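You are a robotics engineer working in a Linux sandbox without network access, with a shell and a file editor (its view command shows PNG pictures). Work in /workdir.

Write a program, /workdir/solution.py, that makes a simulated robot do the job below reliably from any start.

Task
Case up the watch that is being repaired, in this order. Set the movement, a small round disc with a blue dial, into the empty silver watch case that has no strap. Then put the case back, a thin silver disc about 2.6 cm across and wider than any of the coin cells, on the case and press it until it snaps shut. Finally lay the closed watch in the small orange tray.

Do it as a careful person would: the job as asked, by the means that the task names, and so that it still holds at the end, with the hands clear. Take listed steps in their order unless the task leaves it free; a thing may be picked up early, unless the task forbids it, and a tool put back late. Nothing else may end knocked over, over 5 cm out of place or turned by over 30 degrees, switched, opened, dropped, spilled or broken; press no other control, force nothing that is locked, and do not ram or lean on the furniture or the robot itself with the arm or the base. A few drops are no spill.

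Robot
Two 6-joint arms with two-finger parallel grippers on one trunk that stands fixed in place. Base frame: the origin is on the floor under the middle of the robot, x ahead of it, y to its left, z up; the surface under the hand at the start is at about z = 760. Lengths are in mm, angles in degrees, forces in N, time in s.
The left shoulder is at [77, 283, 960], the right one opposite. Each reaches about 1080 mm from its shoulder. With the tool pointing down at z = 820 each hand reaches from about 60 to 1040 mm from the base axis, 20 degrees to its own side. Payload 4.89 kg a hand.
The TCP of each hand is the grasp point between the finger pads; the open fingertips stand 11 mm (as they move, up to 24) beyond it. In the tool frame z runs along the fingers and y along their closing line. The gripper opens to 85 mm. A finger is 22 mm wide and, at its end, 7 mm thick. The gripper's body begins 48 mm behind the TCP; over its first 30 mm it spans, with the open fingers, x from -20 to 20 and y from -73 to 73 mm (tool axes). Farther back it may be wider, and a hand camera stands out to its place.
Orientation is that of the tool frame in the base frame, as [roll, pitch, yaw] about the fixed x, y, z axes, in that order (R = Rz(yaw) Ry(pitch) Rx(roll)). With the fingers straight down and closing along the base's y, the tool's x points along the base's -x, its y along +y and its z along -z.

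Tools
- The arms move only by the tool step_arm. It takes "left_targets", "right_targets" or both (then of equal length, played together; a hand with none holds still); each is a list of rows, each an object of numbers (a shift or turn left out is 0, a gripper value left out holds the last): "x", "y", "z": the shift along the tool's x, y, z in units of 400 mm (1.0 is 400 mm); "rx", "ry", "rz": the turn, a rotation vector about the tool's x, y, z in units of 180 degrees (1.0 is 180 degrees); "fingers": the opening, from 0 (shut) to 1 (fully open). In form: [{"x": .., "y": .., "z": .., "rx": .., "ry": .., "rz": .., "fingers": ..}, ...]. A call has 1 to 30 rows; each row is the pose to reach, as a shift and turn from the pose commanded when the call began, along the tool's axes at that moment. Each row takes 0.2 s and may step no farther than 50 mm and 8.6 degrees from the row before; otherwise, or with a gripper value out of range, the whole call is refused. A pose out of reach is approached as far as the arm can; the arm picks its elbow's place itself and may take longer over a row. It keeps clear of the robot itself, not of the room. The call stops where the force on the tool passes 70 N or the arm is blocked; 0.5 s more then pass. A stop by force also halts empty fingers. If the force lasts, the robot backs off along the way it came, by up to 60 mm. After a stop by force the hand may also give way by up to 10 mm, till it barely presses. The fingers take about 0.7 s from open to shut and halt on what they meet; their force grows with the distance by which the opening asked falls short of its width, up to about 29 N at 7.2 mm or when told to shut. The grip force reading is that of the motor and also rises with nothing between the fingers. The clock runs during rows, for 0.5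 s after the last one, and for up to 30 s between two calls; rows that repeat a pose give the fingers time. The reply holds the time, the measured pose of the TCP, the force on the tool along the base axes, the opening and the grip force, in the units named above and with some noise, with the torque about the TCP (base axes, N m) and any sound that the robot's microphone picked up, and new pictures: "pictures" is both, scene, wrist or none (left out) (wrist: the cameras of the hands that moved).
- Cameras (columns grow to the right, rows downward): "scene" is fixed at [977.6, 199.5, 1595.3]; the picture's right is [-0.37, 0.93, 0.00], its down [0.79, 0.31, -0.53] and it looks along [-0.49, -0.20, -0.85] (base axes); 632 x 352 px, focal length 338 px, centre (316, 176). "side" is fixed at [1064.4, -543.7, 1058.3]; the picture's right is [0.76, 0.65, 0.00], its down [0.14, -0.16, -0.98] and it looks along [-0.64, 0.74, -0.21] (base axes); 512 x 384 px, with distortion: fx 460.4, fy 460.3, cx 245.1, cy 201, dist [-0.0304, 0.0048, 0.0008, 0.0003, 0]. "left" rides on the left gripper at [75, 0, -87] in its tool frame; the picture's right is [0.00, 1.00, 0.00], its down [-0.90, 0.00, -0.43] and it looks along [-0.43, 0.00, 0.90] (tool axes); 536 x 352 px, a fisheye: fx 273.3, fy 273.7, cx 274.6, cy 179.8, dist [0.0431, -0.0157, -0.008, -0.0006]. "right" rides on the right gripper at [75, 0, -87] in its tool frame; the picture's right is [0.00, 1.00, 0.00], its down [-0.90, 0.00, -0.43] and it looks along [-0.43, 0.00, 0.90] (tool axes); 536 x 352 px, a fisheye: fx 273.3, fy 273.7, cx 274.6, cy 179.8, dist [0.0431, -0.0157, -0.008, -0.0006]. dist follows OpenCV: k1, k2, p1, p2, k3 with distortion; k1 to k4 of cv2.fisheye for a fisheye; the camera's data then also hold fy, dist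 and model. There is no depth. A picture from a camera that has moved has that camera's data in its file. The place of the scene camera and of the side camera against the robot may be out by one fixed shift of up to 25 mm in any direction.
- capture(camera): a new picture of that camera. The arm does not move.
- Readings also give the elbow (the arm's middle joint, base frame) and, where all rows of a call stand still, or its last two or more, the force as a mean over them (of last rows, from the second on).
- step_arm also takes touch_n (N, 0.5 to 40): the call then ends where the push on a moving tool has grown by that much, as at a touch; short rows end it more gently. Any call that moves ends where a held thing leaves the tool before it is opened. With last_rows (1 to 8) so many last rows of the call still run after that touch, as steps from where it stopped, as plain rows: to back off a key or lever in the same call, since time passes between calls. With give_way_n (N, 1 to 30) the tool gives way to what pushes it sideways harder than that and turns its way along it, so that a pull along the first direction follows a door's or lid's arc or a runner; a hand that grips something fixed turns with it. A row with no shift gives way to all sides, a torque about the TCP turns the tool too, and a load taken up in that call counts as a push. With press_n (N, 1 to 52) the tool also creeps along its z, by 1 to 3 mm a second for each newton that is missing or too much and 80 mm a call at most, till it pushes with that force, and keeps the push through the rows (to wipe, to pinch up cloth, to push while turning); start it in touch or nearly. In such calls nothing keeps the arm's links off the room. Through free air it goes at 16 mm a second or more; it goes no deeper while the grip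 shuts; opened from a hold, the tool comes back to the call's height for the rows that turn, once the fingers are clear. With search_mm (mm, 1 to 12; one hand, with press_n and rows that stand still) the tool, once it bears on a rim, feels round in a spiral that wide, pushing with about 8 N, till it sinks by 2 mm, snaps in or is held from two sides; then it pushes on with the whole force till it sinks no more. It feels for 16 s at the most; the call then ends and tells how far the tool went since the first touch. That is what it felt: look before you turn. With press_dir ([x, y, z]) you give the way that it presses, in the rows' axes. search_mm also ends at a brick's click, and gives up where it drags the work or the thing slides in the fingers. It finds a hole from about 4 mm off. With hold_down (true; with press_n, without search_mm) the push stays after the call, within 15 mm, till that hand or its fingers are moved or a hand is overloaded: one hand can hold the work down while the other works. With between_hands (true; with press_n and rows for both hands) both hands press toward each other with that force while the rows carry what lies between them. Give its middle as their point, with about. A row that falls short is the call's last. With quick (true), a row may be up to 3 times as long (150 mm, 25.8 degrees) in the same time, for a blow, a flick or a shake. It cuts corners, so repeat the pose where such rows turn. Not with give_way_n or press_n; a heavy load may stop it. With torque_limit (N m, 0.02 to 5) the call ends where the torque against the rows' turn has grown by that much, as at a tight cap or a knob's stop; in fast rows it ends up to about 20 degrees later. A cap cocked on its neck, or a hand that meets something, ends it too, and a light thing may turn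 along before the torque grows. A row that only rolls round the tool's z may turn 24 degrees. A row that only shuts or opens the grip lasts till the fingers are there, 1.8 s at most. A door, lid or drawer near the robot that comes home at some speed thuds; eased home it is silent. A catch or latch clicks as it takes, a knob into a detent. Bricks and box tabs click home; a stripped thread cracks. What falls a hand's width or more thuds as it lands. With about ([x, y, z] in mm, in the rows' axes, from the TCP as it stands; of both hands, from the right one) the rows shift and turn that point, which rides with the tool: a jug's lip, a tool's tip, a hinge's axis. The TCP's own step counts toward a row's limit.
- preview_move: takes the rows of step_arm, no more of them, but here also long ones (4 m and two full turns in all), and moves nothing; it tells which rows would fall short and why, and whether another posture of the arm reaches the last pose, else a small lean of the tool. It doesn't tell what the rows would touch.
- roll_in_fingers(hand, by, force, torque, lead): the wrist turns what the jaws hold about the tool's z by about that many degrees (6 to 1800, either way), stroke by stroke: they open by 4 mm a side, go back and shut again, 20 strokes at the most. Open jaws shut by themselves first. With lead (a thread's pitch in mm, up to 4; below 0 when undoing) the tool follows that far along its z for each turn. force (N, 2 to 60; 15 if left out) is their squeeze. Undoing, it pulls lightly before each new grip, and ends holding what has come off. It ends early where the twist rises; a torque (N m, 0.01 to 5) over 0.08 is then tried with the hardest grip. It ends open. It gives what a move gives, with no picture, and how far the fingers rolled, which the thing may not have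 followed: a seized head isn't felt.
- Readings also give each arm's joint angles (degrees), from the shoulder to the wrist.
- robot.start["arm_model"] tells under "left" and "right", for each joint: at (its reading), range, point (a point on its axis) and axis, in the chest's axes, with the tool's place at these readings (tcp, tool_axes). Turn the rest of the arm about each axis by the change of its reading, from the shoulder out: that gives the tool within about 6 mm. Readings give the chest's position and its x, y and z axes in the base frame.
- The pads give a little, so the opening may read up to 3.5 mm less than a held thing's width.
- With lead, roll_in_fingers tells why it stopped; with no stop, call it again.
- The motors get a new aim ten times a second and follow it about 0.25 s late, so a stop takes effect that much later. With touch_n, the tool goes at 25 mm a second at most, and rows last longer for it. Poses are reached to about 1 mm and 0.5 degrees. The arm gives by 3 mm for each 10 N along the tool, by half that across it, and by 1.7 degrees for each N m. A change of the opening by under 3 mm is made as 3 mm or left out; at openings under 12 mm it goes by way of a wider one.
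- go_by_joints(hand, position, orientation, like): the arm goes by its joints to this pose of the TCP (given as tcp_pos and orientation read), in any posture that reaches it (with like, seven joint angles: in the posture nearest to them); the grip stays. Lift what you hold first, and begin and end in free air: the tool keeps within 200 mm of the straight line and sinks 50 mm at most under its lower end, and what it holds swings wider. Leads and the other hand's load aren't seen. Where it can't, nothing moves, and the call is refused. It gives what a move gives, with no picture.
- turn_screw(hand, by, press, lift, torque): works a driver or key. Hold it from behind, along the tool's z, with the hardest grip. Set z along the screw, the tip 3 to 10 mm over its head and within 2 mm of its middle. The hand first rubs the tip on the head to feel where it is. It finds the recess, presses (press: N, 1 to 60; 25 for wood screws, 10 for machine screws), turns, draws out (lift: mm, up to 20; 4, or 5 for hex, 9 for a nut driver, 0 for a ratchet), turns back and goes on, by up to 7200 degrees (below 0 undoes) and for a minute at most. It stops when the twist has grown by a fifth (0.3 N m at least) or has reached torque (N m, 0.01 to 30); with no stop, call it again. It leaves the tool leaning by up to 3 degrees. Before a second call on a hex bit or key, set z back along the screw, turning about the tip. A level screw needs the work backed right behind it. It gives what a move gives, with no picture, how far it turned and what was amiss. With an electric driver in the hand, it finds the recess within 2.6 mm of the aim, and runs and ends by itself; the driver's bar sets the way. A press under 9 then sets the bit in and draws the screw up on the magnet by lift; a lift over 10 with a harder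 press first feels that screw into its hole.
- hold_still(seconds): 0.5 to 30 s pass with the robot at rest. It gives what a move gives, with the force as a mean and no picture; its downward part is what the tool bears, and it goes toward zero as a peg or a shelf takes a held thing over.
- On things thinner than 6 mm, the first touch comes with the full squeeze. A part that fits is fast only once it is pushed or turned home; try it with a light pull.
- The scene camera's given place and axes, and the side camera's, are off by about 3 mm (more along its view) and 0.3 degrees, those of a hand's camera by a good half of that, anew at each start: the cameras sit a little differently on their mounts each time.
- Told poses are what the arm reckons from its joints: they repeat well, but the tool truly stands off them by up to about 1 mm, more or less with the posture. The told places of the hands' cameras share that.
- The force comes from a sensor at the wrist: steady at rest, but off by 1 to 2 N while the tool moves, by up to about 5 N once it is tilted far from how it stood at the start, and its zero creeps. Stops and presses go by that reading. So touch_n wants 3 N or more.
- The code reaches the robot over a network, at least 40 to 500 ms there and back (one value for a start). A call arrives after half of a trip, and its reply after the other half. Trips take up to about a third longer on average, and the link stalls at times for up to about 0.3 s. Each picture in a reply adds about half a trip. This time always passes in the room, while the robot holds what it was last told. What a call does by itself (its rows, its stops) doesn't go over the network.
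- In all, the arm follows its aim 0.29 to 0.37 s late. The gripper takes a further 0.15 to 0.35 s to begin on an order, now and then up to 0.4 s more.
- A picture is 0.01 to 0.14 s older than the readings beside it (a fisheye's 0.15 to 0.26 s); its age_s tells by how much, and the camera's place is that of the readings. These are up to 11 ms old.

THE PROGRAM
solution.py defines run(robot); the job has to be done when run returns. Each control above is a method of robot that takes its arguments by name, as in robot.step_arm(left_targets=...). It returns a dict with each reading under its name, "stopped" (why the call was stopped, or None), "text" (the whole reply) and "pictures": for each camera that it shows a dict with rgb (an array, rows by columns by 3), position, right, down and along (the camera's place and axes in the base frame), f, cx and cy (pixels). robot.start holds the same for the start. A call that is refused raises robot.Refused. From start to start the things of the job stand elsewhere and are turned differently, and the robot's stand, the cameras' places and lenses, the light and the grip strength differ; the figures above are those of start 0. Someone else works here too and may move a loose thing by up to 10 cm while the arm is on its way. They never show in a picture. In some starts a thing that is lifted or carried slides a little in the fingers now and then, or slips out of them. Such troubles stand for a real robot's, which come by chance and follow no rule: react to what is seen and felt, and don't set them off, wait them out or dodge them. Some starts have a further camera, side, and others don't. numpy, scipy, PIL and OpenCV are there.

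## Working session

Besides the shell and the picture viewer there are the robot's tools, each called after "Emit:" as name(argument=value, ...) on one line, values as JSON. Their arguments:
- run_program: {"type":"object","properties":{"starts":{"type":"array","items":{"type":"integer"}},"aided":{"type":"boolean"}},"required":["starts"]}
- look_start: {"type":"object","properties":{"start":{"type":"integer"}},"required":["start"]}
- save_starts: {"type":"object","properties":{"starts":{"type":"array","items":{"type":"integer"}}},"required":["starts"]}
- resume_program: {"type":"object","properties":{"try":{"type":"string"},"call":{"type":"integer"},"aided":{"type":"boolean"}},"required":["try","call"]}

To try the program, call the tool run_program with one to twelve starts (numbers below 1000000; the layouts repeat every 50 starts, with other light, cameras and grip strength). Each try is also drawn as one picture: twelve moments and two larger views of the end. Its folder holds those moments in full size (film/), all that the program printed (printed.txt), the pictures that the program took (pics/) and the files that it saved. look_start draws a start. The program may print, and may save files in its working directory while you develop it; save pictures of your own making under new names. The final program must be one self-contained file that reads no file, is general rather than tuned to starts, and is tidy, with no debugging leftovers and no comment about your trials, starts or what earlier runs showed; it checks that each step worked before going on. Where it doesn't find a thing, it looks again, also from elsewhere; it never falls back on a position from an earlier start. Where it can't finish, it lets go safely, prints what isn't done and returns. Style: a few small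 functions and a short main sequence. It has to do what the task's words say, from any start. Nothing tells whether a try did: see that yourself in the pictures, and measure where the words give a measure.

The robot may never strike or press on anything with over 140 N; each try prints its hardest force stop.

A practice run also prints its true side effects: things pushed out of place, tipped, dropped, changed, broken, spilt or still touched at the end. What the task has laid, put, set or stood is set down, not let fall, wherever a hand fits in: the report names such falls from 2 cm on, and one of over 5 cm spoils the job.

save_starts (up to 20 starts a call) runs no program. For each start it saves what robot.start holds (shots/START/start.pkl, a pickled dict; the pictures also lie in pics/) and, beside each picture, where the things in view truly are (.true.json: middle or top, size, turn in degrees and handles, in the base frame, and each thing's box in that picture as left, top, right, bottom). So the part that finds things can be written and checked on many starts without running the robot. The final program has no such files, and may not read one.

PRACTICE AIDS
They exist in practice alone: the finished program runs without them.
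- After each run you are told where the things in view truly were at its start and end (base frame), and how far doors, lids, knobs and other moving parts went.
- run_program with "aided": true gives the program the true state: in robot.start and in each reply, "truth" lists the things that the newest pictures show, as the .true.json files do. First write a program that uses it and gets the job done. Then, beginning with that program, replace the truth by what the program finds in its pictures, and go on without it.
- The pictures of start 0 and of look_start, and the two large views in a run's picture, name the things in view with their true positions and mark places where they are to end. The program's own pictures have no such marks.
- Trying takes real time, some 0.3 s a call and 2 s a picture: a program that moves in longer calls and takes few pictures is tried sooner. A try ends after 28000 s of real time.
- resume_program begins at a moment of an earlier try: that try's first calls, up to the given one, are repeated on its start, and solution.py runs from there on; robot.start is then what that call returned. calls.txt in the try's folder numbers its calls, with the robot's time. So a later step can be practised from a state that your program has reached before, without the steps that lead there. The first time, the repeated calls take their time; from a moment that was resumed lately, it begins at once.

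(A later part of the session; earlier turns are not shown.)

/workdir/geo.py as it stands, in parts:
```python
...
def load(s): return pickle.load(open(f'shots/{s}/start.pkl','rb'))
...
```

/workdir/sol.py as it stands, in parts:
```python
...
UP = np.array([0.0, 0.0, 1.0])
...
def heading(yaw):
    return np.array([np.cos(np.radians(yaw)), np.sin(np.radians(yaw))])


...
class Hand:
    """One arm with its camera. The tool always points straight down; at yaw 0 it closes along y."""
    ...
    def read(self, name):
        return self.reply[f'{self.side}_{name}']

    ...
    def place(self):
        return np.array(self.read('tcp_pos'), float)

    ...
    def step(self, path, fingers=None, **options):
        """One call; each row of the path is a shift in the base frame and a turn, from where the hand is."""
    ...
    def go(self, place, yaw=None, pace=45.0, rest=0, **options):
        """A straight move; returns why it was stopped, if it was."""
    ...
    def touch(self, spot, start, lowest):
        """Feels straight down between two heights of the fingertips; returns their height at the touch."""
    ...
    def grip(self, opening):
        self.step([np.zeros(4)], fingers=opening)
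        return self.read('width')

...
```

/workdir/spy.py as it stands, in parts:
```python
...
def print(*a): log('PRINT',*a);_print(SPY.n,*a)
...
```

```bash
cd /workdir; sed -n 268,335p sol.py; cat runs/025_start26/printed.txt
```

```text
def lug_axis(view, centre):
    """The direction in which a case's two pairs of lugs point."""
    def contrast(yaw):
        colours, _ = view.colours(level(centre, TABLE + 4, np.r_[-17.5:-14:0.5, 14.5:18:0.5],
                                        [-10.5, -7.5, -6.5, -3.5, 3.5, 6.5, 7.5, 10.5], yaw))
        return coolness(colours).mean(0) @ [-1, 1, 1, -1, -1, 1, 1, -1]
    return max(range(-90, 90, 2), key=contrast)


def tray_outlines(plane, colours):
    """Middles of the orange patches shaped like the tray, with the direction of their short sides, the best first."""
    cool = blur(coolness(colours), 1.5)
    found = []
    for limit in (-0.2, -0.35, -0.55):
        for cells in cv2.findContours(np.uint8(cool < limit), cv2.RETR_EXTERNAL, cv2.CHAIN_APPROX_NONE)[0]:
            outline = np.float32(plane[cells[:, 0, 1], cells[:, 0, 0], :2])
            centre, sides, yaw = cv2.minAreaRect(outline)
            misfit = np.abs(np.sort(sides) - TRAY_SIDES).max()
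            if misfit < 9 and cv2.contourArea(outline) > 0.84 * np.prod(sides):
                found.append((misfit, centre, yaw + 90 * (sides[0] > sides[1])))
    return [(np.array(centre), yaw) for _, centre, yaw in sorted(found)]


def finger_clutter(view, centre, part, yaw):
    """How much lies where the open fingers would come down beside the part."""
    beside = np.arange(part.radius + 2.5, part.opening / 2 + 10, 0.5)
    colours, seen = view.colours(level(centre, TABLE, np.arange(-13, 13.1, 0.5), np.r_[-beside, beside], yaw))
    return np.where(seen, strangeness(colours), 0.02).mean()


# The robot

class Hand:
    """One arm with its camera. The tool always points straight down; at yaw 0 it closes along y."""

    def __init__(self, robot, side, bench):
        self.robot, self.side, self.bench, self.reply = robot, side, bench, robot.start
        self.sign = 1 if side == 'left' else -1
        self.base = np.array([60.0, 420.0 * self.sign])
        self.fix = np.zeros(6)
        self.load = None
        self.hang = 0

    def read(self, name):
        return self.reply[f'{self.side}_{name}']

    @property
    def place(self):
        return np.array(self.read('tcp_pos'), float)

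    @property
    def yaw(self):
        return self.read('orientation')[2] % 360 - 180

    def within_reach(self, place):
        """The nearest point at that height that the arm can get to."""
        way = np.asarray(place[:2]) - self.base
        limit = np.sqrt(808 ** 2 - (place[2] - 718) ** 2) + 100
        return np.r_[self.base + way * min(1, limit / np.linalg.norm(way)), place[2]]

    def step(self, path, fingers=None, **options):
        """One call; each row of the path is a shift in the base frame and a turn, from where the hand is."""
        ahead, aside = heading(self.yaw), heading(self.yaw + 90)
        rows = [dict(x=-(p[:2] @ ahead) / 400, y=p[:2] @ aside / 400, z=-p[2] / 400, rz=-p[3] / 180)
                for p in np.array(path, float)]
        if fingers is not None:
grip 2 [341.1 214.9 784.6] w 27.4 F 40.1 (array([ -0.1,  -0.9, -21.6]), 46.0, 0) 
up [341.1 214.9 795.2] w 27.4 F 39.6 (array([ -0.1,  -0.9, -21.2]), 46.0, 0) 
go [ 381.2 -184.   807.9] w 27.4 F 40.3 (array([ -2.2,  -3. , -20.9]), 48.0, 0) 
go [340.4 215.  807.4] w 27.4 F 39.5 (array([ -4.4,  -5. , -21.4]), 49.0, 1) 
go [ 381.9 -184.4  808.8] w 27.4 F 39.5 (array([ -3.9,  -4.6, -20.8]), 49.0, 1) 
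go [339.5 215.2 806.8] w 27.4 F 40.0 (array([ -5.5,  -6.2, -24.8]), 50.0, 0) 
go [ 382.3 -184.2  809.7] w 27.4 F 39.4 (array([ -5.3,  -6.8, -24.7]), 50.0, 0) 
go [339.5 215.7 806.1] w 27.4 F 39.3 (array([ -5.5,  -6.7, -25.1]), 51.0, 0) 
go [ 382.2 -184.5  809.2] w 27.4 F 40.3 (array([ -5.2,  -6.5, -25.2]), 51.0, 0) 
go [339.1 215.4 807.6] w 27.4 F 39.5 (array([ -5.1,  -6.4, -24.6]), 51.0, 0) 
open [341.6 215.2 788.4] w 38.0 F 0.0 (array([ -5.6,  -6.2, -25.4]), 51.0, 0) 
grip 2 [340.2 215.8 784.2] w 27.0 F 40.2 (array([ -5.2,  -5.8, -21.2]), 50.0, 0) 
up [340.8 215.7 792.7] w 27.0 F 39.8 (array([ -4.8,  -6.7, -20.7]), 50.0, 0) 
go [ 381.3 -183.9  808.3] w 27.0 F 40.1 (array([ -5.3,  -6.1, -20.3]), 50.0, 0) 
go [339.6 215.  807.1] w 27.4 F 39.5 (array([ -5.6,  -6. , -23.1]), 51.0, 0) 
go [ 381.7 -184.5  809.3] w 27.4 F 39.7 (array([ -4.7,  -6.5, -23.3]), 51.0, 0) 
go [339.8 215.3 807.2] w 27.4 F 39.6 (array([ -4.8,  -6.3, -23.2]), 51.0, 0) 
go [ 381.8 -184.7  808.5] w 27.4 F 39.4 (array([ -5.8,  -6.3, -24.5]), 51.0, 0) 
go [339.5 215.7 807.3] w 27.4 F 40.2 (array([ -5.5,  -6.7, -24.3]), 51.0, 0) 
go [ 381.3 -184.8  809. ] w 27.4 F 39.4 (array([ -5.3,  -6.2, -25. ]), 51.0, 0) 
go [339.3 215.9 807. ] w 27.4 F 39.2 (array([ -5.3,  -6.9, -25. ]), 51.0, 0) 
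open [341.5 215.4 788. ] w 38.0 F 0.1 (array([ -5.5,  -6.4, -25. ]), 51.0, 0) 
grip 0 [340.7 215.6 783.9] w 27.0 F 40.2 (array([ -4.7,  -6.6, -20.9]), 50.0, 0) 
up [340.9 215.6 791.1] w 27.0 F 39.4 (array([ -4.9,  -6.6, -21.1]), 50.0, 0) 
go [ 381.6 -184.4  809.3] w 27.0 F 39.6 (array([ -5.6,  -6.6, -20.3]), 50.0, 0) 
go [338.8 215.5 806.1] w 27.4 F 39.8 (array([ -4.8,  -6.5, -25.1]), 51.0, 0) 
go [ 383.  -184.3  809.7] w 27.4 F 40.0 (array([ -5. ,  -6.7, -24.7]), 51.0, 0) 
go [339.3 214.8 807. ] w 27.4 F 39.9 (array([ -5.3,  -6.8, -25. ]), 51.0, 0) 
go [ 381.8 -184.3  808.3] w 27.4 F 39.9 (array([ -4.8,  -6.7, -24.3]), 51.0, 0) 
go [339.5 215.6 807.6] w 27.4 F 39.5 (array([ -5.5,  -6.6, -24.6]), 51.0, 0) 
go [ 382.3 -184.   808.4] w 27.4 F 39.6 (array([ -5.3,  -7. , -24.4]), 51.0, 0) 
go [339.1 215.3 807.5] w 27.4 F 40.1 (array([ -5.1,  -6.3, -24.5]), 51.0, 0) 
open [342.  215.3 788.1] w 38.0 F 0.0 (array([ -5. ,  -6.3, -25.1]), 51.0, 0) 
```

```bash
cd /workdir; cat runs/024_start26/log.txt | cut -c1-220; sed -n 215,250p runs/024_start26/calls.txt | cut -c1-200
```

```text
83 candidates movement 26 [[806.0, 0.0], [761.0, 248.0], [516.0, 201.0]]
83 candidates empty case 26 [[339.0, 209.0], [529.0, -188.0], [550.0, -257.0]]
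108 fit_camera [-0.15  0.13  0.03  2.39 -1.35  1.49]
114 fit_circle   z763.0 R10.6 -> [806.17   3.45] r10.63 sh1.00
114 recognise movement [806.17   3.45 763.  ] [vement [806.0, 3.0, 762.0] y72.0 t0]
118 fit_circle   z763.0 R10.6 -> [806.1    3.51] r10.65 sh1.00
118 recognise movement [806.1    3.51 763.  ] [vement [806.0, 3.0, 762.0] y72.0 t0]
118 inspect_disc right movement guess [806.   0.] yaw -40 hand [836.8 -22.2 808.5]
122 touch 759.89 at [806.    3.2 784.1]
124 pick movement w20.9 hang 21.4
124 route [[496.0, -108.0, -48.0], [353.0, 189.0, -55.0]] z822
129 fit_circle   z765.5 R13.5 -> [340.83 214.87] r13.73 sh0.78
129 recognise empty case [340.83 214.87 765.5 ] [h case [341.0, 214.0, 763.0] y45.0 t0]
133 fit_circle   z765.5 R13.5 -> [341.24 214.96] r13.54 sh0.92
133 recognise empty case [341.24 214.96 765.5 ] [h case [341.0, 214.0, 763.0] y45.0 t0]
133 inspect_disc right empty case guess [339. 209.] yaw 50 hand [366.5 245.7 808. ]
133 fit_circle   z786.6 R10.6 -> [366.82 246.23] r10.80 sh1.00 in hand [0.32 0.53]
137 touch 767.10 at [341.3 214.4 791.1]
143 settle [-0.22 -0.23  0.  ]
150 put_on_case [h case [341.0, 214.0, 763.0] y45.0 t0] [vement [341.0, 214.0, 765.0] y162.0 t0] [e back [365.0, 170.0, 771.0] y90.0 t0]
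150 fit_circle   z766.0 R10.6 -> [340.99 214.56] r10.86 sh1.00
150 fit_circle   z765.5 R13.5 -> [341.37 214.9 ] r13.44 sh0.92
150 recognise case with the movement [341.37 214.9  765.5 ] [h case [341.0, 214.0, 763.0] y45.0 t0]
150 candidates case back 26 [[364.0, 165.0], [795.0, -308.0], [768.0, 331.0]]
155 fit_circle   z770.5 R13.15 -> [365.53 170.97] r13.36 sh0.74
155 recognise case back [365.53 170.97 770.5 ] [e back [365.0, 170.0, 771.0] y90.0 t0]
159 fit_circle   z770.5 R13.15 -> [365.42 170.67] r13.30 sh0.81
159 recognise case back [365.42 170.67 770.5 ] [e back [365.0, 170.0, 771.0] y90.0 t0]
159 inspect_disc right case back guess [364. 165.] yaw 95 hand [362.4 210.2 819.7]
163 touch 759.35 at [365.2 170.7 783.5]
166 pick case back w25.8 hang 19.8
170 fit_circle   z765.5 R13.5 -> [340.53 212.11] r13.51 sh0.49
170 recognise case with the movement [340.53 212.11 765.5 ] [h case [341.0, 214.0, 763.0] y45.0 t0]
174 fit_circle   z765.5 R13.5 -> [341.34 215.17] r13.40 sh0.98
174 recognise case with the movement [341.34 215.17 765.5 ] [h case [341.0, 214.0, 763.0] y45.0 t0]
174 inspect_disc right case with the movement guess [341.24 214.96] yaw 55 hand [363.5 244.7 807.8]
174 fit_circle   z788.0 R13.15 -> [363.1  245.32] r13.27 sh0.98 in hand [-0.4   0.62]
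178 touch 766.88 at [341.9 215.1 791. ]
186 settle [-0.33  0.05  0.12]
193 put_on_case [h case [341.0, 214.0, 763.0] y45.0 t0] [vement [341.0, 214.0, 765.0] y171.0 t7] [e back [340.0, 214.0, 769.0] y52.0 t0]
193 fit_circle   z765.5 R13.6 -> [340.93 215.19] r13.82 sh0.82
193 recognise closed watch [340.93 215.19 765.5 ] [h case [341.0, 214.0, 763.0] y45.0 t0]
198 fit_circle   z765.5 R13.6 -> [340.82 215.51] r13.95 sh0.73
198 recognise closed watch [340.82 215.51 765.5 ] [h case [341.0, 214.0, 763.0] y45.0 t0]
202 fit_circle   z765.5 R13.6 -> [340.91 215.43] r13.81 sh0.88
202 recognise closed watch [340.91 215.43 765.5 ] [h case [341.0, 214.0, 763.0] y45.0 t0]
202 inspect_disc right closed watch guess [341.34 215.17] yaw 50 hand [366.4 246.1 807.8]
206 touch 769.38 at [341.  215.3 793.5]
207 press {'press_n': 20} [-1.2, -4.2, 19.9] [341.7 216.  793.1]
208 press {'press_n': 30} [-1.4, -3.4, 29.9] [342.  216.4 792.9]
209 press {'press_n': 38} [-0.9, -4.7, 38.2] [342.3 217.  792.7]
210 press {'press_n': 45} [-2.8, -4.9, 46.4] [342.8 217.5 792.5]
211 !! None ['heard: snap'] [329.5, 679.2, 1099.6] [343.1, 218.0, 791.6]
211 press {'press_n': 52} [-3.5, -5.2, 51.1] [343.1 218.  791.6]
214 candidates orange tray 26 [[423.64630126953125, -361.1528625488281]]
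219 fit_circle   z765.5 R13.6 -> [341.   215.29] r13.79 sh0.84
219 recognise closed watch [341.   215.29 765.5 ] [h case [341.0, 214.0, 763.0] y46.0 t0]
223 fit_circle   z765.5 R13.6 -> [341.01 215.28] r13.67 sh0.81
223 recognise closed watch [341.01 215.28 765.5 ] [h case [341.0, 214.0, 763.0] y46.0 t0]
223 inspect_disc right closed watch guess [340.91 215.43] yaw 50 hand [367.7 246.4 808.1]
227 touch 758.82 at [341.1 215.3 783. ]
230 pick closed watch w27.4 hang 19.5
230 route [[449.0, -324.0, 55.0]] z822
232 !! stopped in row 13 (right hand): the held thing left the tool; the commanded pose is now th [] [330.2, 679.8, 1098.8] [451.0, -323.5, 846.5]
232 PRINT Trouble: the closed watch slipped out of the fingers.
237 fit_circle   z765.5 R13.6 -> [ 456.6  -314.58] r13.47 sh0.14
237 recognise closed watch None [h case [419.0, -301.0, 765.0] y22.0 t180]
237 inspect_disc right closed watch guess [ 451.  -323.5] yaw None hand [ 465.1 -302.6  830.4]
255 candidates closed watch 4 [[419.0, -299.0], [625.0, -75.0], [671.0, 32.0]]
260 fit_circle   z765.5 R13.6 -> [ 419.48 -299.47] r13.55 sh0.79
260 recognise closed watch [ 419.48 -299.47  765.5 ] [h case [419.0, -301.0, 765.0] y22.0 t180]
264 fit_circle   z765.5 R13.6 -> [ 419.5  -300.11] r13.79 sh0.88
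264 recognise closed watch [ 419.5  -300.11  765.5 ] [h case [419.0, -301.0, 765.0] y22.0 t180]
264 inspect_disc right closed watch guess [ 419. -299.] yaw 20 hand [ 456.9 -285.5  808. ]
266 touch 777.01 at [ 419.8 -300.2  800.8]
268 PRINT Trouble: the fingers missed the closed watch.
273 fit_circle   z765.5 R13.6 -> [ 419.56 -299.66] r13.62 sh0.79
273 recognise closed watch [ 419.56 -299.66  765.5 ] [h case [419.0, -301.0, 765.0] y22.0 t180]
277 fit_circle   z765.5 R13.6 -> [ 419.4  -299.96] r13.82 sh0.92
277 recognise closed watch [ 419.4  -299.96  765.5 ] [h case [419.0, -301.0, 765.0] y22.0 t180]
277 inspect_disc right closed watch guess [ 419.5  -300.11] yaw 20 hand [ 457.3 -285.9  808.3]
279 touch 776.77 at [ 418.8 -299.7  800.8]
281 PRINT Trouble: the fingers missed the closed watch.
286 fit_circle   z765.5 R13.6 -> [ 419.2  -299.52] r13.60 sh0.74
286 recognise closed watch [ 419.2  -299.52  765.5 ] [h case [419.0, -301.0, 765.0] y22.0 t180]
290 fit_circle   z765.5 R13.6 -> [ 419.4  -299.99] r13.77 sh0.89
290 recognise closed watch [ 419.4  -299.99  765.5 ] [h case [419.0, -301.0, 765.0] y22.0 t180]
290 inspect_disc right closed watch guess [ 419.4  -299.96] yaw 20 hand [ 456.7 -285.8  807.9]
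292 touch 776.90 at [ 419.7 -299.6  800.6]
294 PRINT Trouble: the fingers missed the closed watch.
299 fit_circle   z765.5 R13.6 -> [ 419.57 -299.52] r13.40 sh0.70
299 recognise closed watch [ 419.57 -299.52  765.5 ] [h case [419.0, -301.0, 765.0] y22.0 t180]
303 fit_circle   z765.5 R13.6 -> [ 419.28 -299.93] r13.82 sh0.93
303 recognise closed watch [ 419.28 -299.93  765.5 ] [h case [419.0, -301.0, 765.0] y22.0 t180]
303 inspect_disc right closed watch guess [ 419.4  -299.99] yaw 20 hand [ 456.2 -285.4  807.8]
305 touch 776.47 at [ 419.3 -300.   800.5]
307 PRINT Trouble: the fingers missed the closed watch.
312 fit_circle   z765.5 R13.6 -> [ 419.49 -299.62] r13.39 sh0.74
312 recognise closed watch [ 419.49 -299.62  765.5 ] [h case [419.0, -301.0, 765.0] y22.0 t180]
316 fit_circle   z765.5 R13.6 -> [ 419.32 -299.84] r13.83 sh0.91
316 recognise closed watch [ 419.32 -299.84  765.5 ] [h case [419.0, -301.0, 765.0] y22.0 t180]
316 inspect_disc right closed watch guess [ 419.28 -299.93] yaw 20 hand [ 456.9 -285.8  808.6]
318 touch 776.30 at [ 419.3 -299.7  800.6]
320 PRINT Trouble: the fingers missed the closed watch.
322 PRINT Not done: laying the watch in the tray.
322 cpu 12 [h case [419.0, -301.0, 765.0] y22.0 t180] [vement [419.0, -301.0, 764.0] y-104.0 t174] [s tray [425.0, -365.0, 763.0] y-92.0 tNone] [e back [419.0, -301.0, 761.0] y16.0 t180]
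215 305.5 s step_arm
216 306.5 s step_arm
217 307.5 s step_arm
218 308.8 s step_arm
219 308.9 s capture
220 310.0 s step_arm
221 311.6 s step_arm
222 313.0 s step_arm
223 313.1 s capture
224 314.9 s step_arm
225 316.4 s step_arm
226 317.6 s step_arm
227 322.3 s step_arm
228 323.6 s step_arm
229 325.2 s step_arm
230 326.8 s step_arm
231 328.0 s step_arm
232 331.3 s step_arm
233 332.9 s step_arm
234 333.9 s step_arm
235 335.4 s step_arm
236 336.7 s step_arm
237 336.8 s capture
238 338.0 s step_arm
239 340.2 s step_arm
240 341.6 s step_arm
241 341.7 s capture
242 342.9 s step_arm
243 344.0 s step_arm
244 345.4 s step_arm
245 345.5 s capture
246 346.5 s step_arm
247 347.6 s step_arm
248 352.2 s step_arm
249 353.6 s step_arm
250 353.7 s capture
```

```bash
cd /workdir; sed -n 335,365p sol.py; cat shots/3/pics/*left*.true.json 2>/dev/null | head -c 200; ls shots | head -50; python3 - <<'E'
import json,glob
f=glob.glob('shots/3/pics/*scene*.true.json')
print(f)
T=json.load(open(f[0]))
T=T if isinstance(T,list) else T.get('things',T)
for t in T:
    if 'watch' in t['name'] or 'back' in t['name'] or 'tray' in t['name']: print(t)
E
```

```text
        if fingers is not None:
            rows = [dict(row, fingers=fingers / 85) for row in rows]
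        self.reply = self.robot.step_arm(**{f'{self.side}_targets': rows}, **options)
        stopped = self.reply['stopped']
        if self.load and ('left the tool' in str(stopped) or self.read('width') < self.load.radius):
            lost, self.load = self.load, None
            self.bench.places[lost] = self.place[:2]
            raise Trouble(f'the {lost.name} slipped out of the fingers')
        if stopped and not options:
            raise Trouble(f'the {self.side} hand was stopped: {stopped}')
        return stopped

    def go(self, place, yaw=None, pace=45.0, rest=0, **options):
        """A straight move; returns why it was stopped, if it was."""
        goal = np.r_[self.within_reach(place), self.yaw if yaw is None else yaw]
        while True:
            way = goal - np.r_[self.place, self.yaw]
            count = int(np.ceil(max(np.linalg.norm(way[:3]) / pace, abs(way[3]) / 8, 1)))
            path = [way * min(i / count, 1) for i in range(1, count + rest + 1)]
            stopped = self.step(path[:30], **options)
            if stopped or len(path) <= 30:
                return stopped

    def rise(self, z, pace=45.0):
        for _ in range(3):
            if self.place[2] < z - 2:
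                self.go([*self.place[:2], z], pace=pace)

    def fly(self, place, yaw):
        """Goes over the things on the bench to the place, or to the lowest safe height above it."""
        place = self.within_reach([*place[:2], max(place[2], self.bench.safe_height([*place[:2], yaw]))])
{"time_s": 0.0, "things": [{"name": "watch movement", "centre": [817.0, 59.0, 762.0], "size": [21.0, 21.0, 5.0], "yaw": 90.0, "tilt": 0, "foot_top_z": [760.0, 765.0]}, {"name": "watch case well", "top0
1
10
11
12
13
14
15
16
17
18
19
2
20
21
22
23
24
25
26
27
28
29
3
30
31
32
33
34
35
36
37
38
39
4
5
6
7
8
9
['shots/3/pics/000_scene.true.json']
{'name': 'watch movement', 'centre': [817.0, 59.0, 762.0], 'size': [21.0, 21.0, 5.0], 'yaw': 90.0, 'tilt': 0, 'foot_top_z': [760.0, 765.0], 'box': [172, 103, 182, 112]}
{'name': 'watch case well', 'top': [433.0, -77.0, 763.0], 'size': [23.0, 23.0], 'yaw': -32.0}
{'name': 'watch case', 'centre': [433.0, -77.0, 763.0], 'size': [37.0, 27.0, 7.0], 'yaw': 46.0, 'tilt': 0, 'foot_top_z': [760.0, 767.0], 'box': [352, 131, 370, 144]}
{'name': 'orange parts tray', 'top': [413.0, 24.0, 763.0], 'size': [60.0, 50.0], 'yaw': -56.0}
{'name': 'stopped watch', 'centre': [520.0, 280.0, 765.0], 'size': [41.0, 46.0, 10.0], 'yaw': 176.0, 'tilt': 0, 'foot_top_z': [760.0, 770.0]}
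{'name': 'blue watch short strap', 'centre': [518.0, 227.0, 762.0], 'moves': 'turns', 'axis': [-1.0, 0.07, 0.0], 'pivot': [521.0, 259.0, 764.0], 'now': -0.0, 'shut_open': [-100.0, 35.0]}
{'name': 'blue watch long strap', 'centre': [526.0, 344.0, 762.0], 'moves': 'turns', 'axis': [1.0, -0.07, 0.0], 'pivot': [523.0, 301.0, 764.0], 'now': -0.1, 'shut_open': [-100.0, 35.0]}
{'name': 'case back', 'centre': [365.0, 170.0, 771.0], 'size': [26.0, 26.0, 1.0], 'yaw': 90.0, 'tilt': 0, 'foot_top_z': [770.0, 771.0], 'box': [329, 247, 340, 259]}
```

```bash
cd /workdir; cat > x2.py <<'E'

np.set_printoptions(precision=1, suppress=True, linewidth=200)
class B: places={}
def smooth(h,goal,pace,**o):
    way=np.r_[goal-h.place,0];n=int(np.ceil(np.linalg.norm(way)/pace*1.5));n=min(max(n,3),30)
    t=np.arange(1,n+1)/n
    return h.step(way*(3*t*t-2*t**3)[:,None],**o)
def run(robot):
    h=Hand(robot,SIDE,B);T={}
    def rel(tag):
        for t in h.reply.get('truth',[]): T[t['name']]=t
        t=T.get('watch case')
        print(tag,h.place,'w',h.read('width'),t and (np.array(t['centre'])-h.place,t['yaw'],t['tilt']),(h.reply['stopped'] or '')[:70])
    p0=h.place
    for mode,pace in MODES:
        h.touch(p0,766,755);h.grip(0);rel(f'grip {mode} {pace}')
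        h.go(h.place+10*UP,pace=3,pictures='wrist');h.go([*p0[:2],812],pace=5);rel('up')
        for i in range(4):
            goal=np.r_[p0[:2]+np.array(WAY)*(1-i%2),812]
            if mode=='still': h.reply=robot.hold_still(seconds=10);s=None
            elif mode=='lin': s=h.go(goal,pace=pace)
            else: s=smooth(h,goal,pace)
            rel('go')
            if s: return
        h.go([*p0[:2],790],pace=3);h.touch(p0,766,755);h.grip(38);rel('open')
SIDE='right';WAY=[40,-400];MODES=[('still',0),('lin',10),('smooth',20),('lin',20),('smooth',45),('lin',45)]
E
cat sol.py x2.py > solution.py
```

```text
(no output)
```

Emit:
resume_program(try="024_start26", call=227, aided=true)

```text
start 26: the program crashed; ended at 334 s after 7 calls; force stops 0; side effects: none; picture: runs/026_start26/film.png
truly, at the start (base frame, mm): watch movement middle [806.0, 3.0, 762.0], turned 72.0 degrees; watch case well top [341.0, 214.0, 763.0], turned -33.0 degrees; watch case middle [341.0, 214.0, 763.0], turned 45.0 degrees; orange parts tray top [424.0, -360.0, 763.0], turned -94.0 degrees; lid middle [515.0, -425.0, 970.0], turned 90.0 degrees; press lever middle [738.0, 217.0, 850.0], turned to 0.0 degrees (shut -59.0, open 7.0); mobile phone middle [761.0, 179.0, 826.0], turned 51.0 degrees; press ram middle [705.0, 174.0, 801.0], slid to 0.0 (shut -14.0, open 2.0); case press middle [719.0, 191.0, 808.0], turned 52.0 degrees; lid middle [816.0, 389.0, 968.0], turned 70.0 degrees; cell box lid middle [656.0, 166.0, 781.0], turned to -0.0 degrees (shut 0.0, open 150.0); worn strap middle [673.0, 328.0, 761.0], turned -9.0 degrees; worn strap end middle [693.0, 325.0, 761.0], turned to -0.0 degrees (shut -70.0, open 70.0); parts bag middle [732.0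, 289.0, 765.0], its own corners [[758.0, 275.0, 763.0], [756.0, 308.0, 765.0], [708.0, 304.0, 766.0], [709.0, 272.0, 767.0]], 100% lying open; cell box middle [656.0, 166.0, 770.0], turned 82.0 degrees; spare movement middle [737.0, 289.0, 762.0], turned 91.0 degrees
truly, at the end (base frame, mm): watch case well top [340.0, 214.0, 763.0], turned -30.0 degrees; watch case middle [340.0, 214.0, 763.0], turned 48.0 degrees; orange parts tray top [424.0, -360.0, 763.0], turned -94.0 degrees; case back middle [340.0, 214.0, 768.0], turned 54.0 degrees; black cap middle [365.0, 170.0, 765.0], turned 90.0 degrees; blue watch short strap middle [518.0, 227.0, 762.0], turned to -0.0 degrees (shut -100.0, open 35.0); stopped watch middle [520.0, 280.0, 765.0], turned 176.0 degrees; blue watch long strap middle [526.0, 344.0, 762.0], turned to -0.1 degrees (shut -100.0, open 35.0); long spring bar middle [533.0, 35.0, 765.0], turned 130.0 degrees; long spring bar middle [544.0, 35.0, 765.0], turned 116.0 degrees; bar box lid middle [529.0, 0.0, 777.0], turned to -0.0 degrees (shut 0.0, open 170.0); spring bar box middle [528.0, 0.0, 768.0], turned 90.0 degrees; heart mirror middle [646.0, 101.0, 773.0], turned 90.0 degrees; cell box lid middle [656.0, 166.0, 781.0], turned to -0.0 degrees (shut 0.0, open 150.0); cell box middle [656.0, 166.0, 770.0], turned 82.0 degrees; black watch head middle [635.0, 56.0, 766.0], turned 120.0 degrees
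truly, parts that move: press lever turns from -59 (shut) to 7 (open) degrees: 0 at the start, 0 to 0 on the way, 0 at the end; press ram slides from -14 (shut) to 2 (open) mm: 0 at the start, 0 to 0 on the way, 0 at the end; cell box lid turns from 0 (shut) to 150 (open) degrees: -0 at the start, -0 to -0 on the way, -0 at the end; worn strap end turns from -70 (shut) to 70 (open) degrees: -0 at the start, -0 to -0 on the way, -0 at the end; blue watch short strap turns from -100 (shut) to 35 (open) degrees: -0 at the start, -0 to -0 on the way, -0 at the end; blue watch long strap turns from -100 (shut) to 35 (open) degrees: -0.1 at the start, -0.1 to -0.1 on the way, -0.1 at the end; bar box lid turns from 0 (shut) to 170 (open) degrees: -0 at the start, -0 to -0 on the way, -0 at the end
grip still 0 [341.  215.9 784.2] w 27.4 (array([ -1. ,  -0.9, -21.2]), 46.0, 0) 
Traceback (most recent call last):
  File "solution.py", line 715, in run
    h.go(h.place+10*UP,pace=3,pictures='wrist');h.go([*p0[:2],812],pace=5);rel('up')
                                                ~~~~^^^^^^^^^^^^^^^^^^^^^^
  File "solution.py", line 354, in go
    stopped = self.step(path[:30], **options)
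  File "solution.py", line 344, in step
    raise Trouble(f'the {self.side} hand was stopped: {stopped}')
<run_path>.Trouble: the right hand was stopped: stopped in row 1 (right hand): the held thing left the tool; the commanded pose is now the measured one
```

```bash
cd /workdir; ls runs/026_start26/pics | tail; cat runs/026_start26/calls.txt | tail -8; python3 - <<'E'
import cv2,glob,numpy as np
fs=sorted(glob.glob('runs/026_start26/pics/*right*.png'))
print(fs[-3:])
im=cv2.imread(fs[-1]);cv2.imwrite('v/a.png',cv2.resize(im[150:352,170:380],None,fx=4,fy=4,interpolation=cv2.INTER_CUBIC))
E
```

```text
271_right.json
271_right.png
227 322.3 s step_arm
228 323.2 s step_arm
229 324.2 s step_arm
230 325.4 s step_arm
231 329.9 s step_arm
232 331.4 s step_arm
233 333.0 s step_arm
234 333.6 s step_arm
['runs/026_start26/pics/271_right.png']
```

View /workdir/v/a.png

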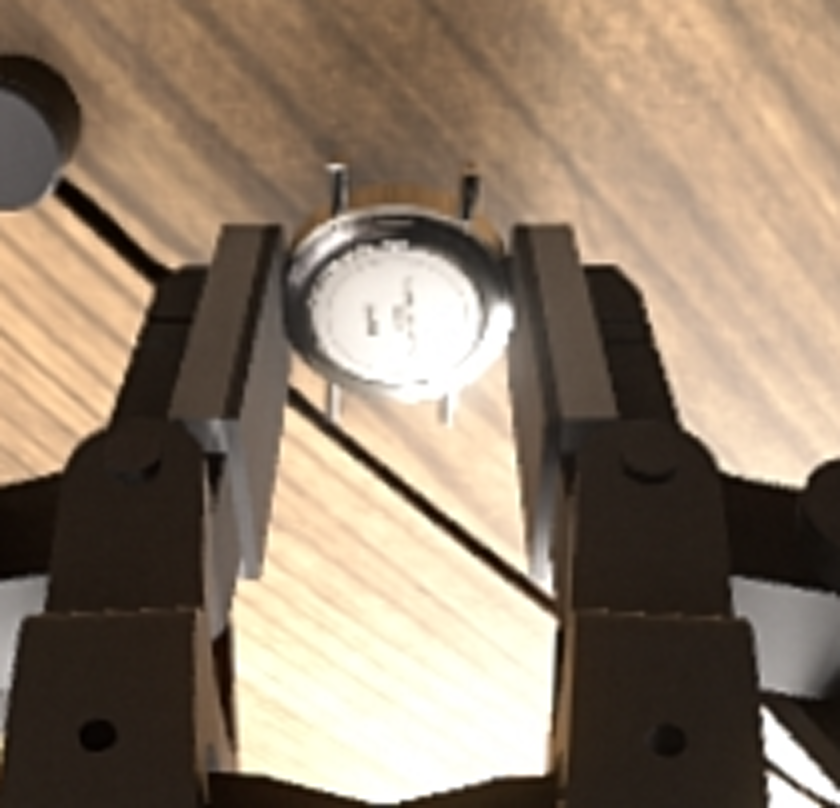

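```bash
cd /workdir; ls runs/024_start54; grep -v fit_circle runs/024_start54/log.txt | cut -c1-200 | tail -42; echo; grep -v fit_circle runs/024_start20/log.txt | cut -c1-200 | tail -52
```

```text
calls.txt
film
film.png
keep.pkl
log.txt
pics
printed.txt
solution.py
154 recognise case back [365.35 271.18 770.5 ] [e back [365.0, 270.0, 771.0] y90.0 t0]
154 inspect_disc left case back guess [365. 268.] yaw -80 hand [372.1 231.7 808.6]
158 touch 759.20 at [365.8 271.2 783.5]
161 pick case back w26.4 hang 20.1
165 recognise case with the movement [455.22 265.89 765.5 ] [h case [455.0, 264.0, 763.0] y140.0 t0]
169 recognise case with the movement [455.64 265.78 765.5 ] [h case [455.0, 264.0, 763.0] y140.0 t0]
169 inspect_disc left case with the movement guess [455.52 265.83] yaw -40 hand [486.1 239.9 811.5]
173 touch 766.86 at [454.1 265.1 790.8]
184 settle [-0.17 -0.25 -0.36]
191 put_on_case [h case [455.0, 264.0, 763.0] y140.0 t0] [vement [455.0, 265.0, 765.0] y49.0 t9] [e back [455.0, 264.0, 769.0] y130.0 t0]
191 recognise closed watch [455.59 265.11 765.5 ] [h case [455.0, 264.0, 763.0] y140.0 t0]
196 recognise closed watch [455.47 266.04 765.5 ] [h case [455.0, 264.0, 763.0] y140.0 t0]
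200 recognise closed watch [455.45 264.88 765.5 ] [h case [455.0, 264.0, 763.0] y140.0 t0]
200 inspect_disc left closed watch guess [455.64 265.78] yaw -40 hand [486.5 241.2 810.4]
204 touch 769.58 at [454.9 265.2 793.7]
205 press {'press_n': 20} [-1.7, 0.7, 19.8] [455.8 264.9 793.2]
206 press {'press_n': 30} [-2.3, 0.3, 30.1] [456.2 264.8 793. ]
207 press {'press_n': 38} [-3.9, 0.1, 38.5] [457.  265.  792.8]
208 !! None ['heard: snap'] [457.2, 265.0, 791.6] [329.0, -680.3, 1100.4]
208 press {'press_n': 45} [-3.6, 1.6, 45.7] [457.2 265.  791.6]
210 candidates orange tray 26 [[318.0548095703125, -77.13247680664062]]
215 recognise closed watch [456.27 264.54 765.5 ] [h case [455.0, 263.0, 763.0] y140.0 t0]
219 recognise closed watch [456.12 264.47 765.5 ] [h case [455.0, 263.0, 763.0] y140.0 t0]
219 inspect_disc left closed watch guess [455.45 264.88] yaw -40 hand [486.8 238.5 810.1]
223 touch 759.01 at [456.1 264.4 783.1]
226 pick closed watch w26.7 hang 19.7
226 route [[362.0, -89.0, -15.0]] z819
228 !! stopped in row 8 (left hand): the held thing left the tool; the commanded pose is now the  [] [378.2, -21.3, 844.8] [329.8, -679.7, 1100.6]
228 PRINT Trouble: the closed watch slipped out of the fingers.
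233 recognise closed watch None [h case [383.0, 12.0, 765.0] y156.0 t180]
233 inspect_disc left closed watch guess [378.2 -21.3] yaw None hand [403.6 -16.8 829.9]
246 candidates closed watch 4 [[384.0, 13.0], [583.0, -356.0], [574.0, 11.0]]
250 recognise closed watch [384.66  13.08 765.5 ] [h case [383.0, 12.0, 765.0] y156.0 t180]
254 recognise closed watch [384.2   13.43 765.5 ] [h case [383.0, 12.0, 765.0] y156.0 t180]
254 inspect_disc left closed watch guess [384.  13.] yaw -25 hand [420.8  -3.5 808.3]
258 touch 758.93 at [384.1  13.8 783.2]
261 pick closed watch w26.7 hang 19.9
265 inspect_tray (array([319.72, -74.35]), np.int64(25)) [s tray [320.0, -75.0, 763.0] y-63.0 tNone]
271 touch 765.03 at [320.  -74.5 789.3]
279 inspect_tray (array([319.92, -74.15]), np.int64(25)) [s tray [320.0, -75.0, 763.0] y-63.0 tNone]
280 PRINT The closed watch lies in the tray.
280 cpu 12 [vement [320.0, -74.0, 768.0] y-64.0 t175] [h case [320.0, -74.0, 769.0] y-155.0 t180] [e back [320.0, -74.0, 765.0] y-145.0 t180] [s tray [320.0, -75.0, 763.0] y-63.0 tNone]

203 press {'press_n': 30} [-2.8, 2.5, 30.6] [281.   61.3 792.8]
204 press {'press_n': 38} [-3.9, 3.8, 38.9] [281.3  60.9 792.8]
205 !! None ['heard: snap'] [281.4, 60.5, 791.7] [329.3, -679.8, 1100.6]
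205 press {'press_n': 45} [-2.2, 2.3, 41.5] [281.4  60.5 791.7]
207 candidates orange tray 26 [[386.64996337890625, -381.9500427246094]]
233 fit_camera [ 0.03  0.3  -0.04  2.4  -0.47  3.14]
239 recognise closed watch [279.32  61.42 765.5 ] [h case [279.0, 61.0, 763.0] y151.0 t0]
243 recognise closed watch [279.12  61.15 765.5 ] [h case [279.0, 61.0, 763.0] y151.0 t0]
243 inspect_disc right closed watch guess [279.93  62.42] yaw -30 hand [313.9  41.2 808.1]
247 touch 758.78 at [278.9  60.9 782.9]
250 !! stopped in row 4 (right hand): the held thing left the tool; the commanded pose is now the [] [329.8, 679.1, 1100.4] [278.5, 61.0, 797.0]
250 PRINT Trouble: the closed watch slipped out of the fingers.
255 recognise closed watch [279.04  60.92 765.5 ] [h case [279.0, 61.0, 763.0] y150.0 t0]
259 recognise closed watch [279.09  60.87 765.5 ] [h case [279.0, 61.0, 763.0] y150.0 t0]
259 inspect_disc right closed watch guess [278.5  61. ] yaw -30 hand [313.5  41.  807.8]
263 touch 758.59 at [279.3  60.6 782.8]
266 pick closed watch w26.8 hang 19.2
266 route [[412.0, -419.0, -55.0]] z822
270 inspect_tray (array([ 389.2, -378.6]), np.int64(10)) [s tray [389.0, -378.0, 763.0] y113.0 tNone]
272 !! stopped in row 7 (right hand): the held thing left the tool; the commanded pose is now the ['heard: thud'] [329.9, 679.1, 1100.4] [396.5, -391.3, 936.6]
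272 PRINT Trouble: the closed watch slipped out of the fingers.
277 recognise closed watch [ 401.54 -392.93  765.5 ] [h case [401.0, -391.0, 769.0] y-169.0 t180]
282 recognise closed watch [ 401.96 -391.96  765.5 ] [h case [401.0, -391.0, 769.0] y-169.0 t180]
282 inspect_disc right closed watch guess [ 396.5 -391.3] yaw 10 hand [ 440.4 -385.8  968.1]
285 touch 776.33 at [ 401.7 -391.8  800.6]
287 PRINT Trouble: the fingers missed the closed watch.
294 recognise closed watch None [h case [399.0, -377.0, 769.0] y-170.0 t180]
294 inspect_disc right closed watch guess [ 401.96 -391.96] yaw None hand [ 401.  -366.6  830.8]
309 candidates closed watch 4 [[400.0, -376.0], [545.0, -47.0], [604.0, -520.0]]
314 recognise closed watch [ 399.32 -378.95  765.5 ] [h case [399.0, -377.0, 769.0] y-170.0 t180]
319 recognise closed watch [ 399.87 -377.3   765.5 ] [h case [399.0, -377.0, 769.0] y-170.0 t180]
319 inspect_disc right closed watch guess [ 400. -376.] yaw 10 hand [ 438.4 -372.   968.6]
322 touch 776.76 at [ 399.6 -377.6  800.4]
324 PRINT Trouble: the fingers missed the closed watch.
331 recognise closed watch None [h case [397.0, -362.0, 769.0] y-171.0 t180]
331 inspect_disc right closed watch guess [ 399.87 -377.3 ] yaw None hand [ 401.3 -401.5  829.4]
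345 candidates closed watch 4 [[398.0, -362.0], [545.0, -47.0], [605.0, -520.0]]
349 recognise closed watch [ 398.16 -360.24  765.5 ] [h case [397.0, -362.0, 769.0] y-171.0 t180]
354 recognise closed watch [ 397.41 -362.36  765.5 ] [h case [397.0, -362.0, 769.0] y-171.0 t180]
354 inspect_disc right closed watch guess [ 398. -362.] yaw 10 hand [ 436.8 -352.6  968.3]
357 touch 776.53 at [ 397.2 -362.2  800.8]
359 PRINT Trouble: the fingers missed the closed watch.
366 recognise closed watch None [h case [396.0, -349.0, 769.0] y-172.0 t180]
366 inspect_disc right closed watch guess [ 397.41 -362.36] yaw None hand [ 405.6 -338.9  830.8]
380 candidates closed watch 4 [[397.0, -349.0], [544.0, -48.0], [604.0, -520.0]]
384 recognise closed watch [ 397.91 -347.21  765.5 ] [h case [396.0, -349.0, 769.0] y-172.0 t180]
389 recognise closed watch [ 396.14 -349.1   765.5 ] [h case [396.0, -349.0, 769.0] y-172.0 t180]
389 inspect_disc right closed watch guess [ 397. -349.] yaw 10 hand [ 437.3 -339.9  968.9]
392 touch 776.87 at [ 395.8 -348.8  800.6]
394 PRINT Trouble: the fingers missed the closed watch.
396 PRINT Not done: laying the watch in the tray.
396 cpu 15 [h case [397.0, -341.0, 769.0] y-172.0 t180] [vement [397.0, -341.0, 768.0] y-34.0 t175] [s tray [386.0, -334.0, 763.0] y113.0 tNone] [e back [397.0, -341.0, 765.0] y-175.0 t180]
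```

```bash
cd /workdir; grep -v fit_circle runs/023_start3/log.txt | cut -c1-200 | tail -14; sed -i "s/^SIDE=.*/SIDE='left';WAY=[-100,250];MODES=[('lin',45),('still',0),('lin',20),('lin',45)]/" x2.py; cat sol.py x2.py > solution.py
```

```text
213 press {'press_n': 45} [-1.8, 2.6, 44.1] [434.7 -79.2 792.3]
214 !! None ['heard: snap'] [435.0, -79.4, 791.5] [329.8, -679.6, 1099.9]
214 press {'press_n': 52} [-3.4, 3.9, 51.9] [435.  -79.4 791.5]
217 candidates orange tray 26 [[410.55389404296875, 24.530765533447266]]
222 recognise closed watch [433.44 -78.36 765.5 ] [h case [433.0, -78.0, 763.0] y45.0 t0]
226 recognise closed watch [433.18 -78.27 765.5 ] [h case [433.0, -78.0, 763.0] y45.0 t0]
226 inspect_disc left closed watch guess [432.86 -76.71] yaw 45 hand [461.6 -49.8 810.6]
230 touch 759.00 at [432.9 -77.7 783. ]
233 pick closed watch w26.8 hang 19.5
237 inspect_tray (array([412.69,  23.54]), np.int64(30)) [s tray [413.0, 24.0, 763.0] y-56.0 tNone]
243 touch 765.07 at [413.   23.7 789.1]
251 inspect_tray (array([412.51,  23.56]), np.int64(30)) [s tray [413.0, 24.0, 763.0] y-56.0 tNone]
252 PRINT The closed watch lies in the tray.
252 cpu 12 [vement [413.0, 24.0, 769.0] y133.0 t6] [s tray [413.0, 24.0, 763.0] y-56.0 tNone] [e back [413.0, 24.0, 772.0] y39.0 t0] [h case [413.0, 24.0, 767.0] y30.0 t0]
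```

```bash
cd /workdir; sed -i "s/^SIDE=.*/SIDE='left';WAY=[-100,-250];MODES=[('lin',45),('still',0),('lin',20),('lin',45)]/" x2.py; cat sol.py x2.py > solution.py
```

```text
(no output)
```

Emit:
resume_program(try="023_start3", call=230, aided=true)

```text
start 3: the program ran to its end; ended at 613 s after 68 calls; force stops 0; side effects: none; picture: runs/027_start3/film.png
truly, at the start (base frame, mm): watch movement middle [817.0, 59.0, 762.0], turned 90.0 degrees; watch case well top [433.0, -77.0, 763.0], turned -32.0 degrees; watch case middle [433.0, -77.0, 763.0], turned 46.0 degrees; orange parts tray top [413.0, 24.0, 763.0], turned -56.0 degrees; lid middle [515.0, -425.0, 970.0], turned 90.0 degrees; stopped watch middle [520.0, 280.0, 765.0], turned 176.0 degrees; blue watch short strap middle [518.0, 227.0, 762.0], turned to -0.0 degrees (shut -100.0, open 35.0); eyeglass loupe middle [550.0, -250.0, 776.0], turned 90.0 degrees; blue watch long strap middle [526.0, 344.0, 762.0], turned to -0.1 degrees (shut -100.0, open 35.0); water bottle middle [515.0, -425.0, 866.0], turned 90.0 degrees; movement holder middle [525.0, -185.0, 765.0], turned 90.0 degrees; press lever middle [739.0, 216.0, 850.0], turned to 0.0 degrees (shut -59.0, open 7.0); case back middle [365.0, 170.0, 771.0], turned 90.0 degrees; tape roll middle [683.0, -148.0, 784.0], turned 90.0 degrees; cell box lid middle [656.0, 166.0, 781.0], turned to -0.0 degrees (shut 0.0, open 150.0); black cap middle [365.0, 170.0, 765.0], turned 90.0 degrees
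truly, at the end (base frame, mm): watch movement middle [433.0, -77.0, 765.0], turned 148.0 degrees; watch case well top [433.0, -77.0, 763.0], turned -33.0 degrees; watch case middle [433.0, -77.0, 763.0], turned 45.0 degrees; orange parts tray top [413.0, 24.0, 763.0], turned -56.0 degrees; case back middle [433.0, -77.0, 768.0], turned 54.0 degrees; parts tray middle [413.0, 24.0, 769.0], turned -60.0 degrees; bar box lid middle [529.0, 0.0, 777.0], turned to -0.0 degrees (shut 0.0, open 170.0); spring bar box middle [528.0, 0.0, 768.0], turned 90.0 degrees; black watch short strap middle [567.0, -92.0, 762.0], turned to 0.6 degrees (shut -100.0, open 35.0); movement holder middle [525.0, -185.0, 765.0], turned 90.0 degrees; black chronograph middle [624.0, -81.0, 766.0], turned 99.0 degrees; eyeglass loupe middle [550.0, -250.0, 776.0], turned 90.0 degrees; strap buckle middle [666.0, -20.0, 764.0], turned 100.0 degrees; black watch head middle [635.0, 56.0, 766.0], turned 120.0 degrees; bracelet watch middle [670.0, 15.0, 773.0], turned 28.0 degrees; black cap middle [365.0, 170.0, 765.0], turned 90.0 degrees
truly, parts that move: blue watch short strap turns from -100 (shut) to 35 (open) degrees: -0 at the start, -0 to -0 on the way, -0 at the end; blue watch long strap turns from -100 (shut) to 35 (open) degrees: -0.1 at the start, -0.1 to -0.1 on the way, -0.1 at the end; press lever turns from -59 (shut) to 7 (open) degrees: 0 at the start, 0 to 0 on the way, 0 at the end; cell box lid turns from 0 (shut) to 150 (open) degrees: -0 at the start, -0 to -0 on the way, -0 at the end; black watch short strap turns from -100 (shut) to 35 (open) degrees: 0.6 at the start, 0.6 to 0.6 on the way, 0.6 at the end; bar box lid turns from 0 (shut) to 170 (open) degrees: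 -0 at the start, -0 to -0 on the way, -0 at the end; clove pack lid turns from 0 (shut) to 130 (open) degrees: 0 at the start, 0 to 0 on the way, 0 at the end; mint pack lid turns from 0 (shut) to 130 (open) degrees: -0 at the start, -0 to -0 on the way, -0 at the end
grip lin 45 [433. -78. 784.] w 26.8 (array([  0.,   1., -21.]), 45.0, 0) 
up [432.8 -77.7 812.3] w 26.8 (array([  0.2,   0.7, -21.3]), 45.0, 0) 
go [ 333.3 -326.5  812.1] w 26.8 (array([ -0.3,   0.5, -21.1]), 45.0, 0) 
go [432.7 -77.  811.4] w 26.8 (array([  0.3,   1. , -20.4]), 45.0, 0) 
go [ 333.8 -326.8  812.2] w 26.8 (array([  0.2,   0.8, -21.2]), 45.0, 0) 
go [432.6 -76.9 811.8] w 26.8 (array([ -0.6,   0.9, -20.8]), 45.0, 0) 
open [432.1 -77.6 784.2] w 38.4 (array([ -0.1,   0.6, -21.2]), 45.0, 0) 
grip still 0 [432.8 -77.3 783.9] w 26.8 (array([ -0.8,   0.3, -20.9]), 45.0, 0) 
up [433.  -78.4 811.9] w 26.8 (array([ -1. ,   0.4, -20.9]), 45.0, 0) 
go [433.  -78.4 811.8] w 26.8 (array([ -1. ,   0.4, -20.8]), 45.0, 0) 
go [433.  -78.4 811.8] w 26.8 (array([ -1. ,   0.4, -20.8]), 45.0, 0) 
go [433.  -78.4 811.8] w 26.8 (array([ -1. ,   0.4, -20.8]), 45.0, 0) 
go [433.  -78.4 811.8] w 26.8 (array([ -1. ,   0.4, -20.8]), 45.0, 0) 
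open [432.6 -77.4 784. ] w 38.4 (array([ -0.6,   0.4, -21. ]), 45.0, 0) 
grip lin 20 [433.1 -77.5 784. ] w 26.8 (array([ -0.1,  -0.5, -21. ]), 45.0, 0) 
up [432.6 -77.3 812.2] w 26.8 (array([ -0.6,   0.3, -21.2]), 45.0, 0) 
go [ 333.9 -326.7  812.1] w 26.8 (array([  0.1,   0.7, -21.1]), 45.0, 0) 
go [432.  -77.4 811.9] w 26.8 (array([ -1. ,   0.4, -20.9]), 45.0, 0) 
go [ 333.5 -328.2  811.6] w 26.8 (array([ -0.5,   0.2, -20.6]), 45.0, 0) 
go [432.1 -77.2 812.7] w 26.8 (array([ -0.1,   0.2, -20.7]), 45.0, 0) 
open [432.7 -76.8 784.2] w 38.4 (array([ -0.7,  -0.2, -21.2]), 45.0, 0) 
grip lin 45 [432.8 -78.3 783.9] w 26.8 (array([  0.2,   1.3, -20.9]), 45.0, 0) 
up [433.3 -77.5 812. ] w 26.8 (array([  0.7,   0.5, -21. ]), 45.0, 0) 
go [ 334.  -324.5  812.3] w 26.8 (array([  0. ,   0.5, -21.3]), 45.0, 0) 
go [432.3 -76.6 812.3] w 26.8 (array([ -0.3,   0.6, -20.3]), 45.0, 0) 
go [ 333.5 -328.   811.8] w 26.8 (array([  0.5,   1. , -20.8]), 45.0, 0) 
go [432.2 -77.1 811.7] w 26.8 (array([ -0.2,   1.1, -20.7]), 45.0, 0) 
open [432.9 -78.  784.1] w 38.4 (array([  0.1,   1. , -21.1]), 45.0, 0)
```

```bash
cd /workdir
cat > x3.py <<'E'

np.set_printoptions(precision=0, suppress=True, linewidth=200)
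class B: places={}
def run(robot):
    h=Hand(robot,SIDE,B);T={}
    def W():
        for t in h.reply.get('truth',[]): T[t['name']]=t
        return T['watch case']
    def rel():
        t=W();d=np.array(t['centre'])-h.place
        return f"({d[:2]@heading(h.yaw):.0f},{d[2]:.0f},t{t['tilt']})"
    h.step(np.zeros((1,4)),pictures='wrist')
    home=h.place[:2]
    for H,pace in MODES:
        out=f'H{H} p{pace} '
        try:
            t=W();yaw=(t['yaw']+90)%180-90
            h.go([*t['centre'][:2],800],yaw);h.grip(38)
            h.touch(t['centre'],766,755);h.grip(0);out+=rel()
            h.go([*h.place[:2],784.3+H],pace=4);out+=rel()
            for goal in ([400,-150],[330,60],[400,-150],[330,60]):
                h.go([*goal,784.3+H],pace=pace);out+=rel()
            h.touch([330,60],768,755);h.grip(38);h.go(h.place+12*UP,pace=4)
        except Trouble as e:
            h.step(np.zeros((2,4)),pictures='wrist');out+=f' SLIP {str(e)[26:50]} {h.place} '+str(np.array(W()['centre']))+f" t{W()['tilt']}"
        print(out)
SIDE='right';MODES=[(18,20),(18,45),(25,20),(18,20),(25,45),(30,20),(18,20),(25,20),(30,20),(18,45)]
E
cat sol.py x3.py > solution.py
```

```text
(no output)
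```

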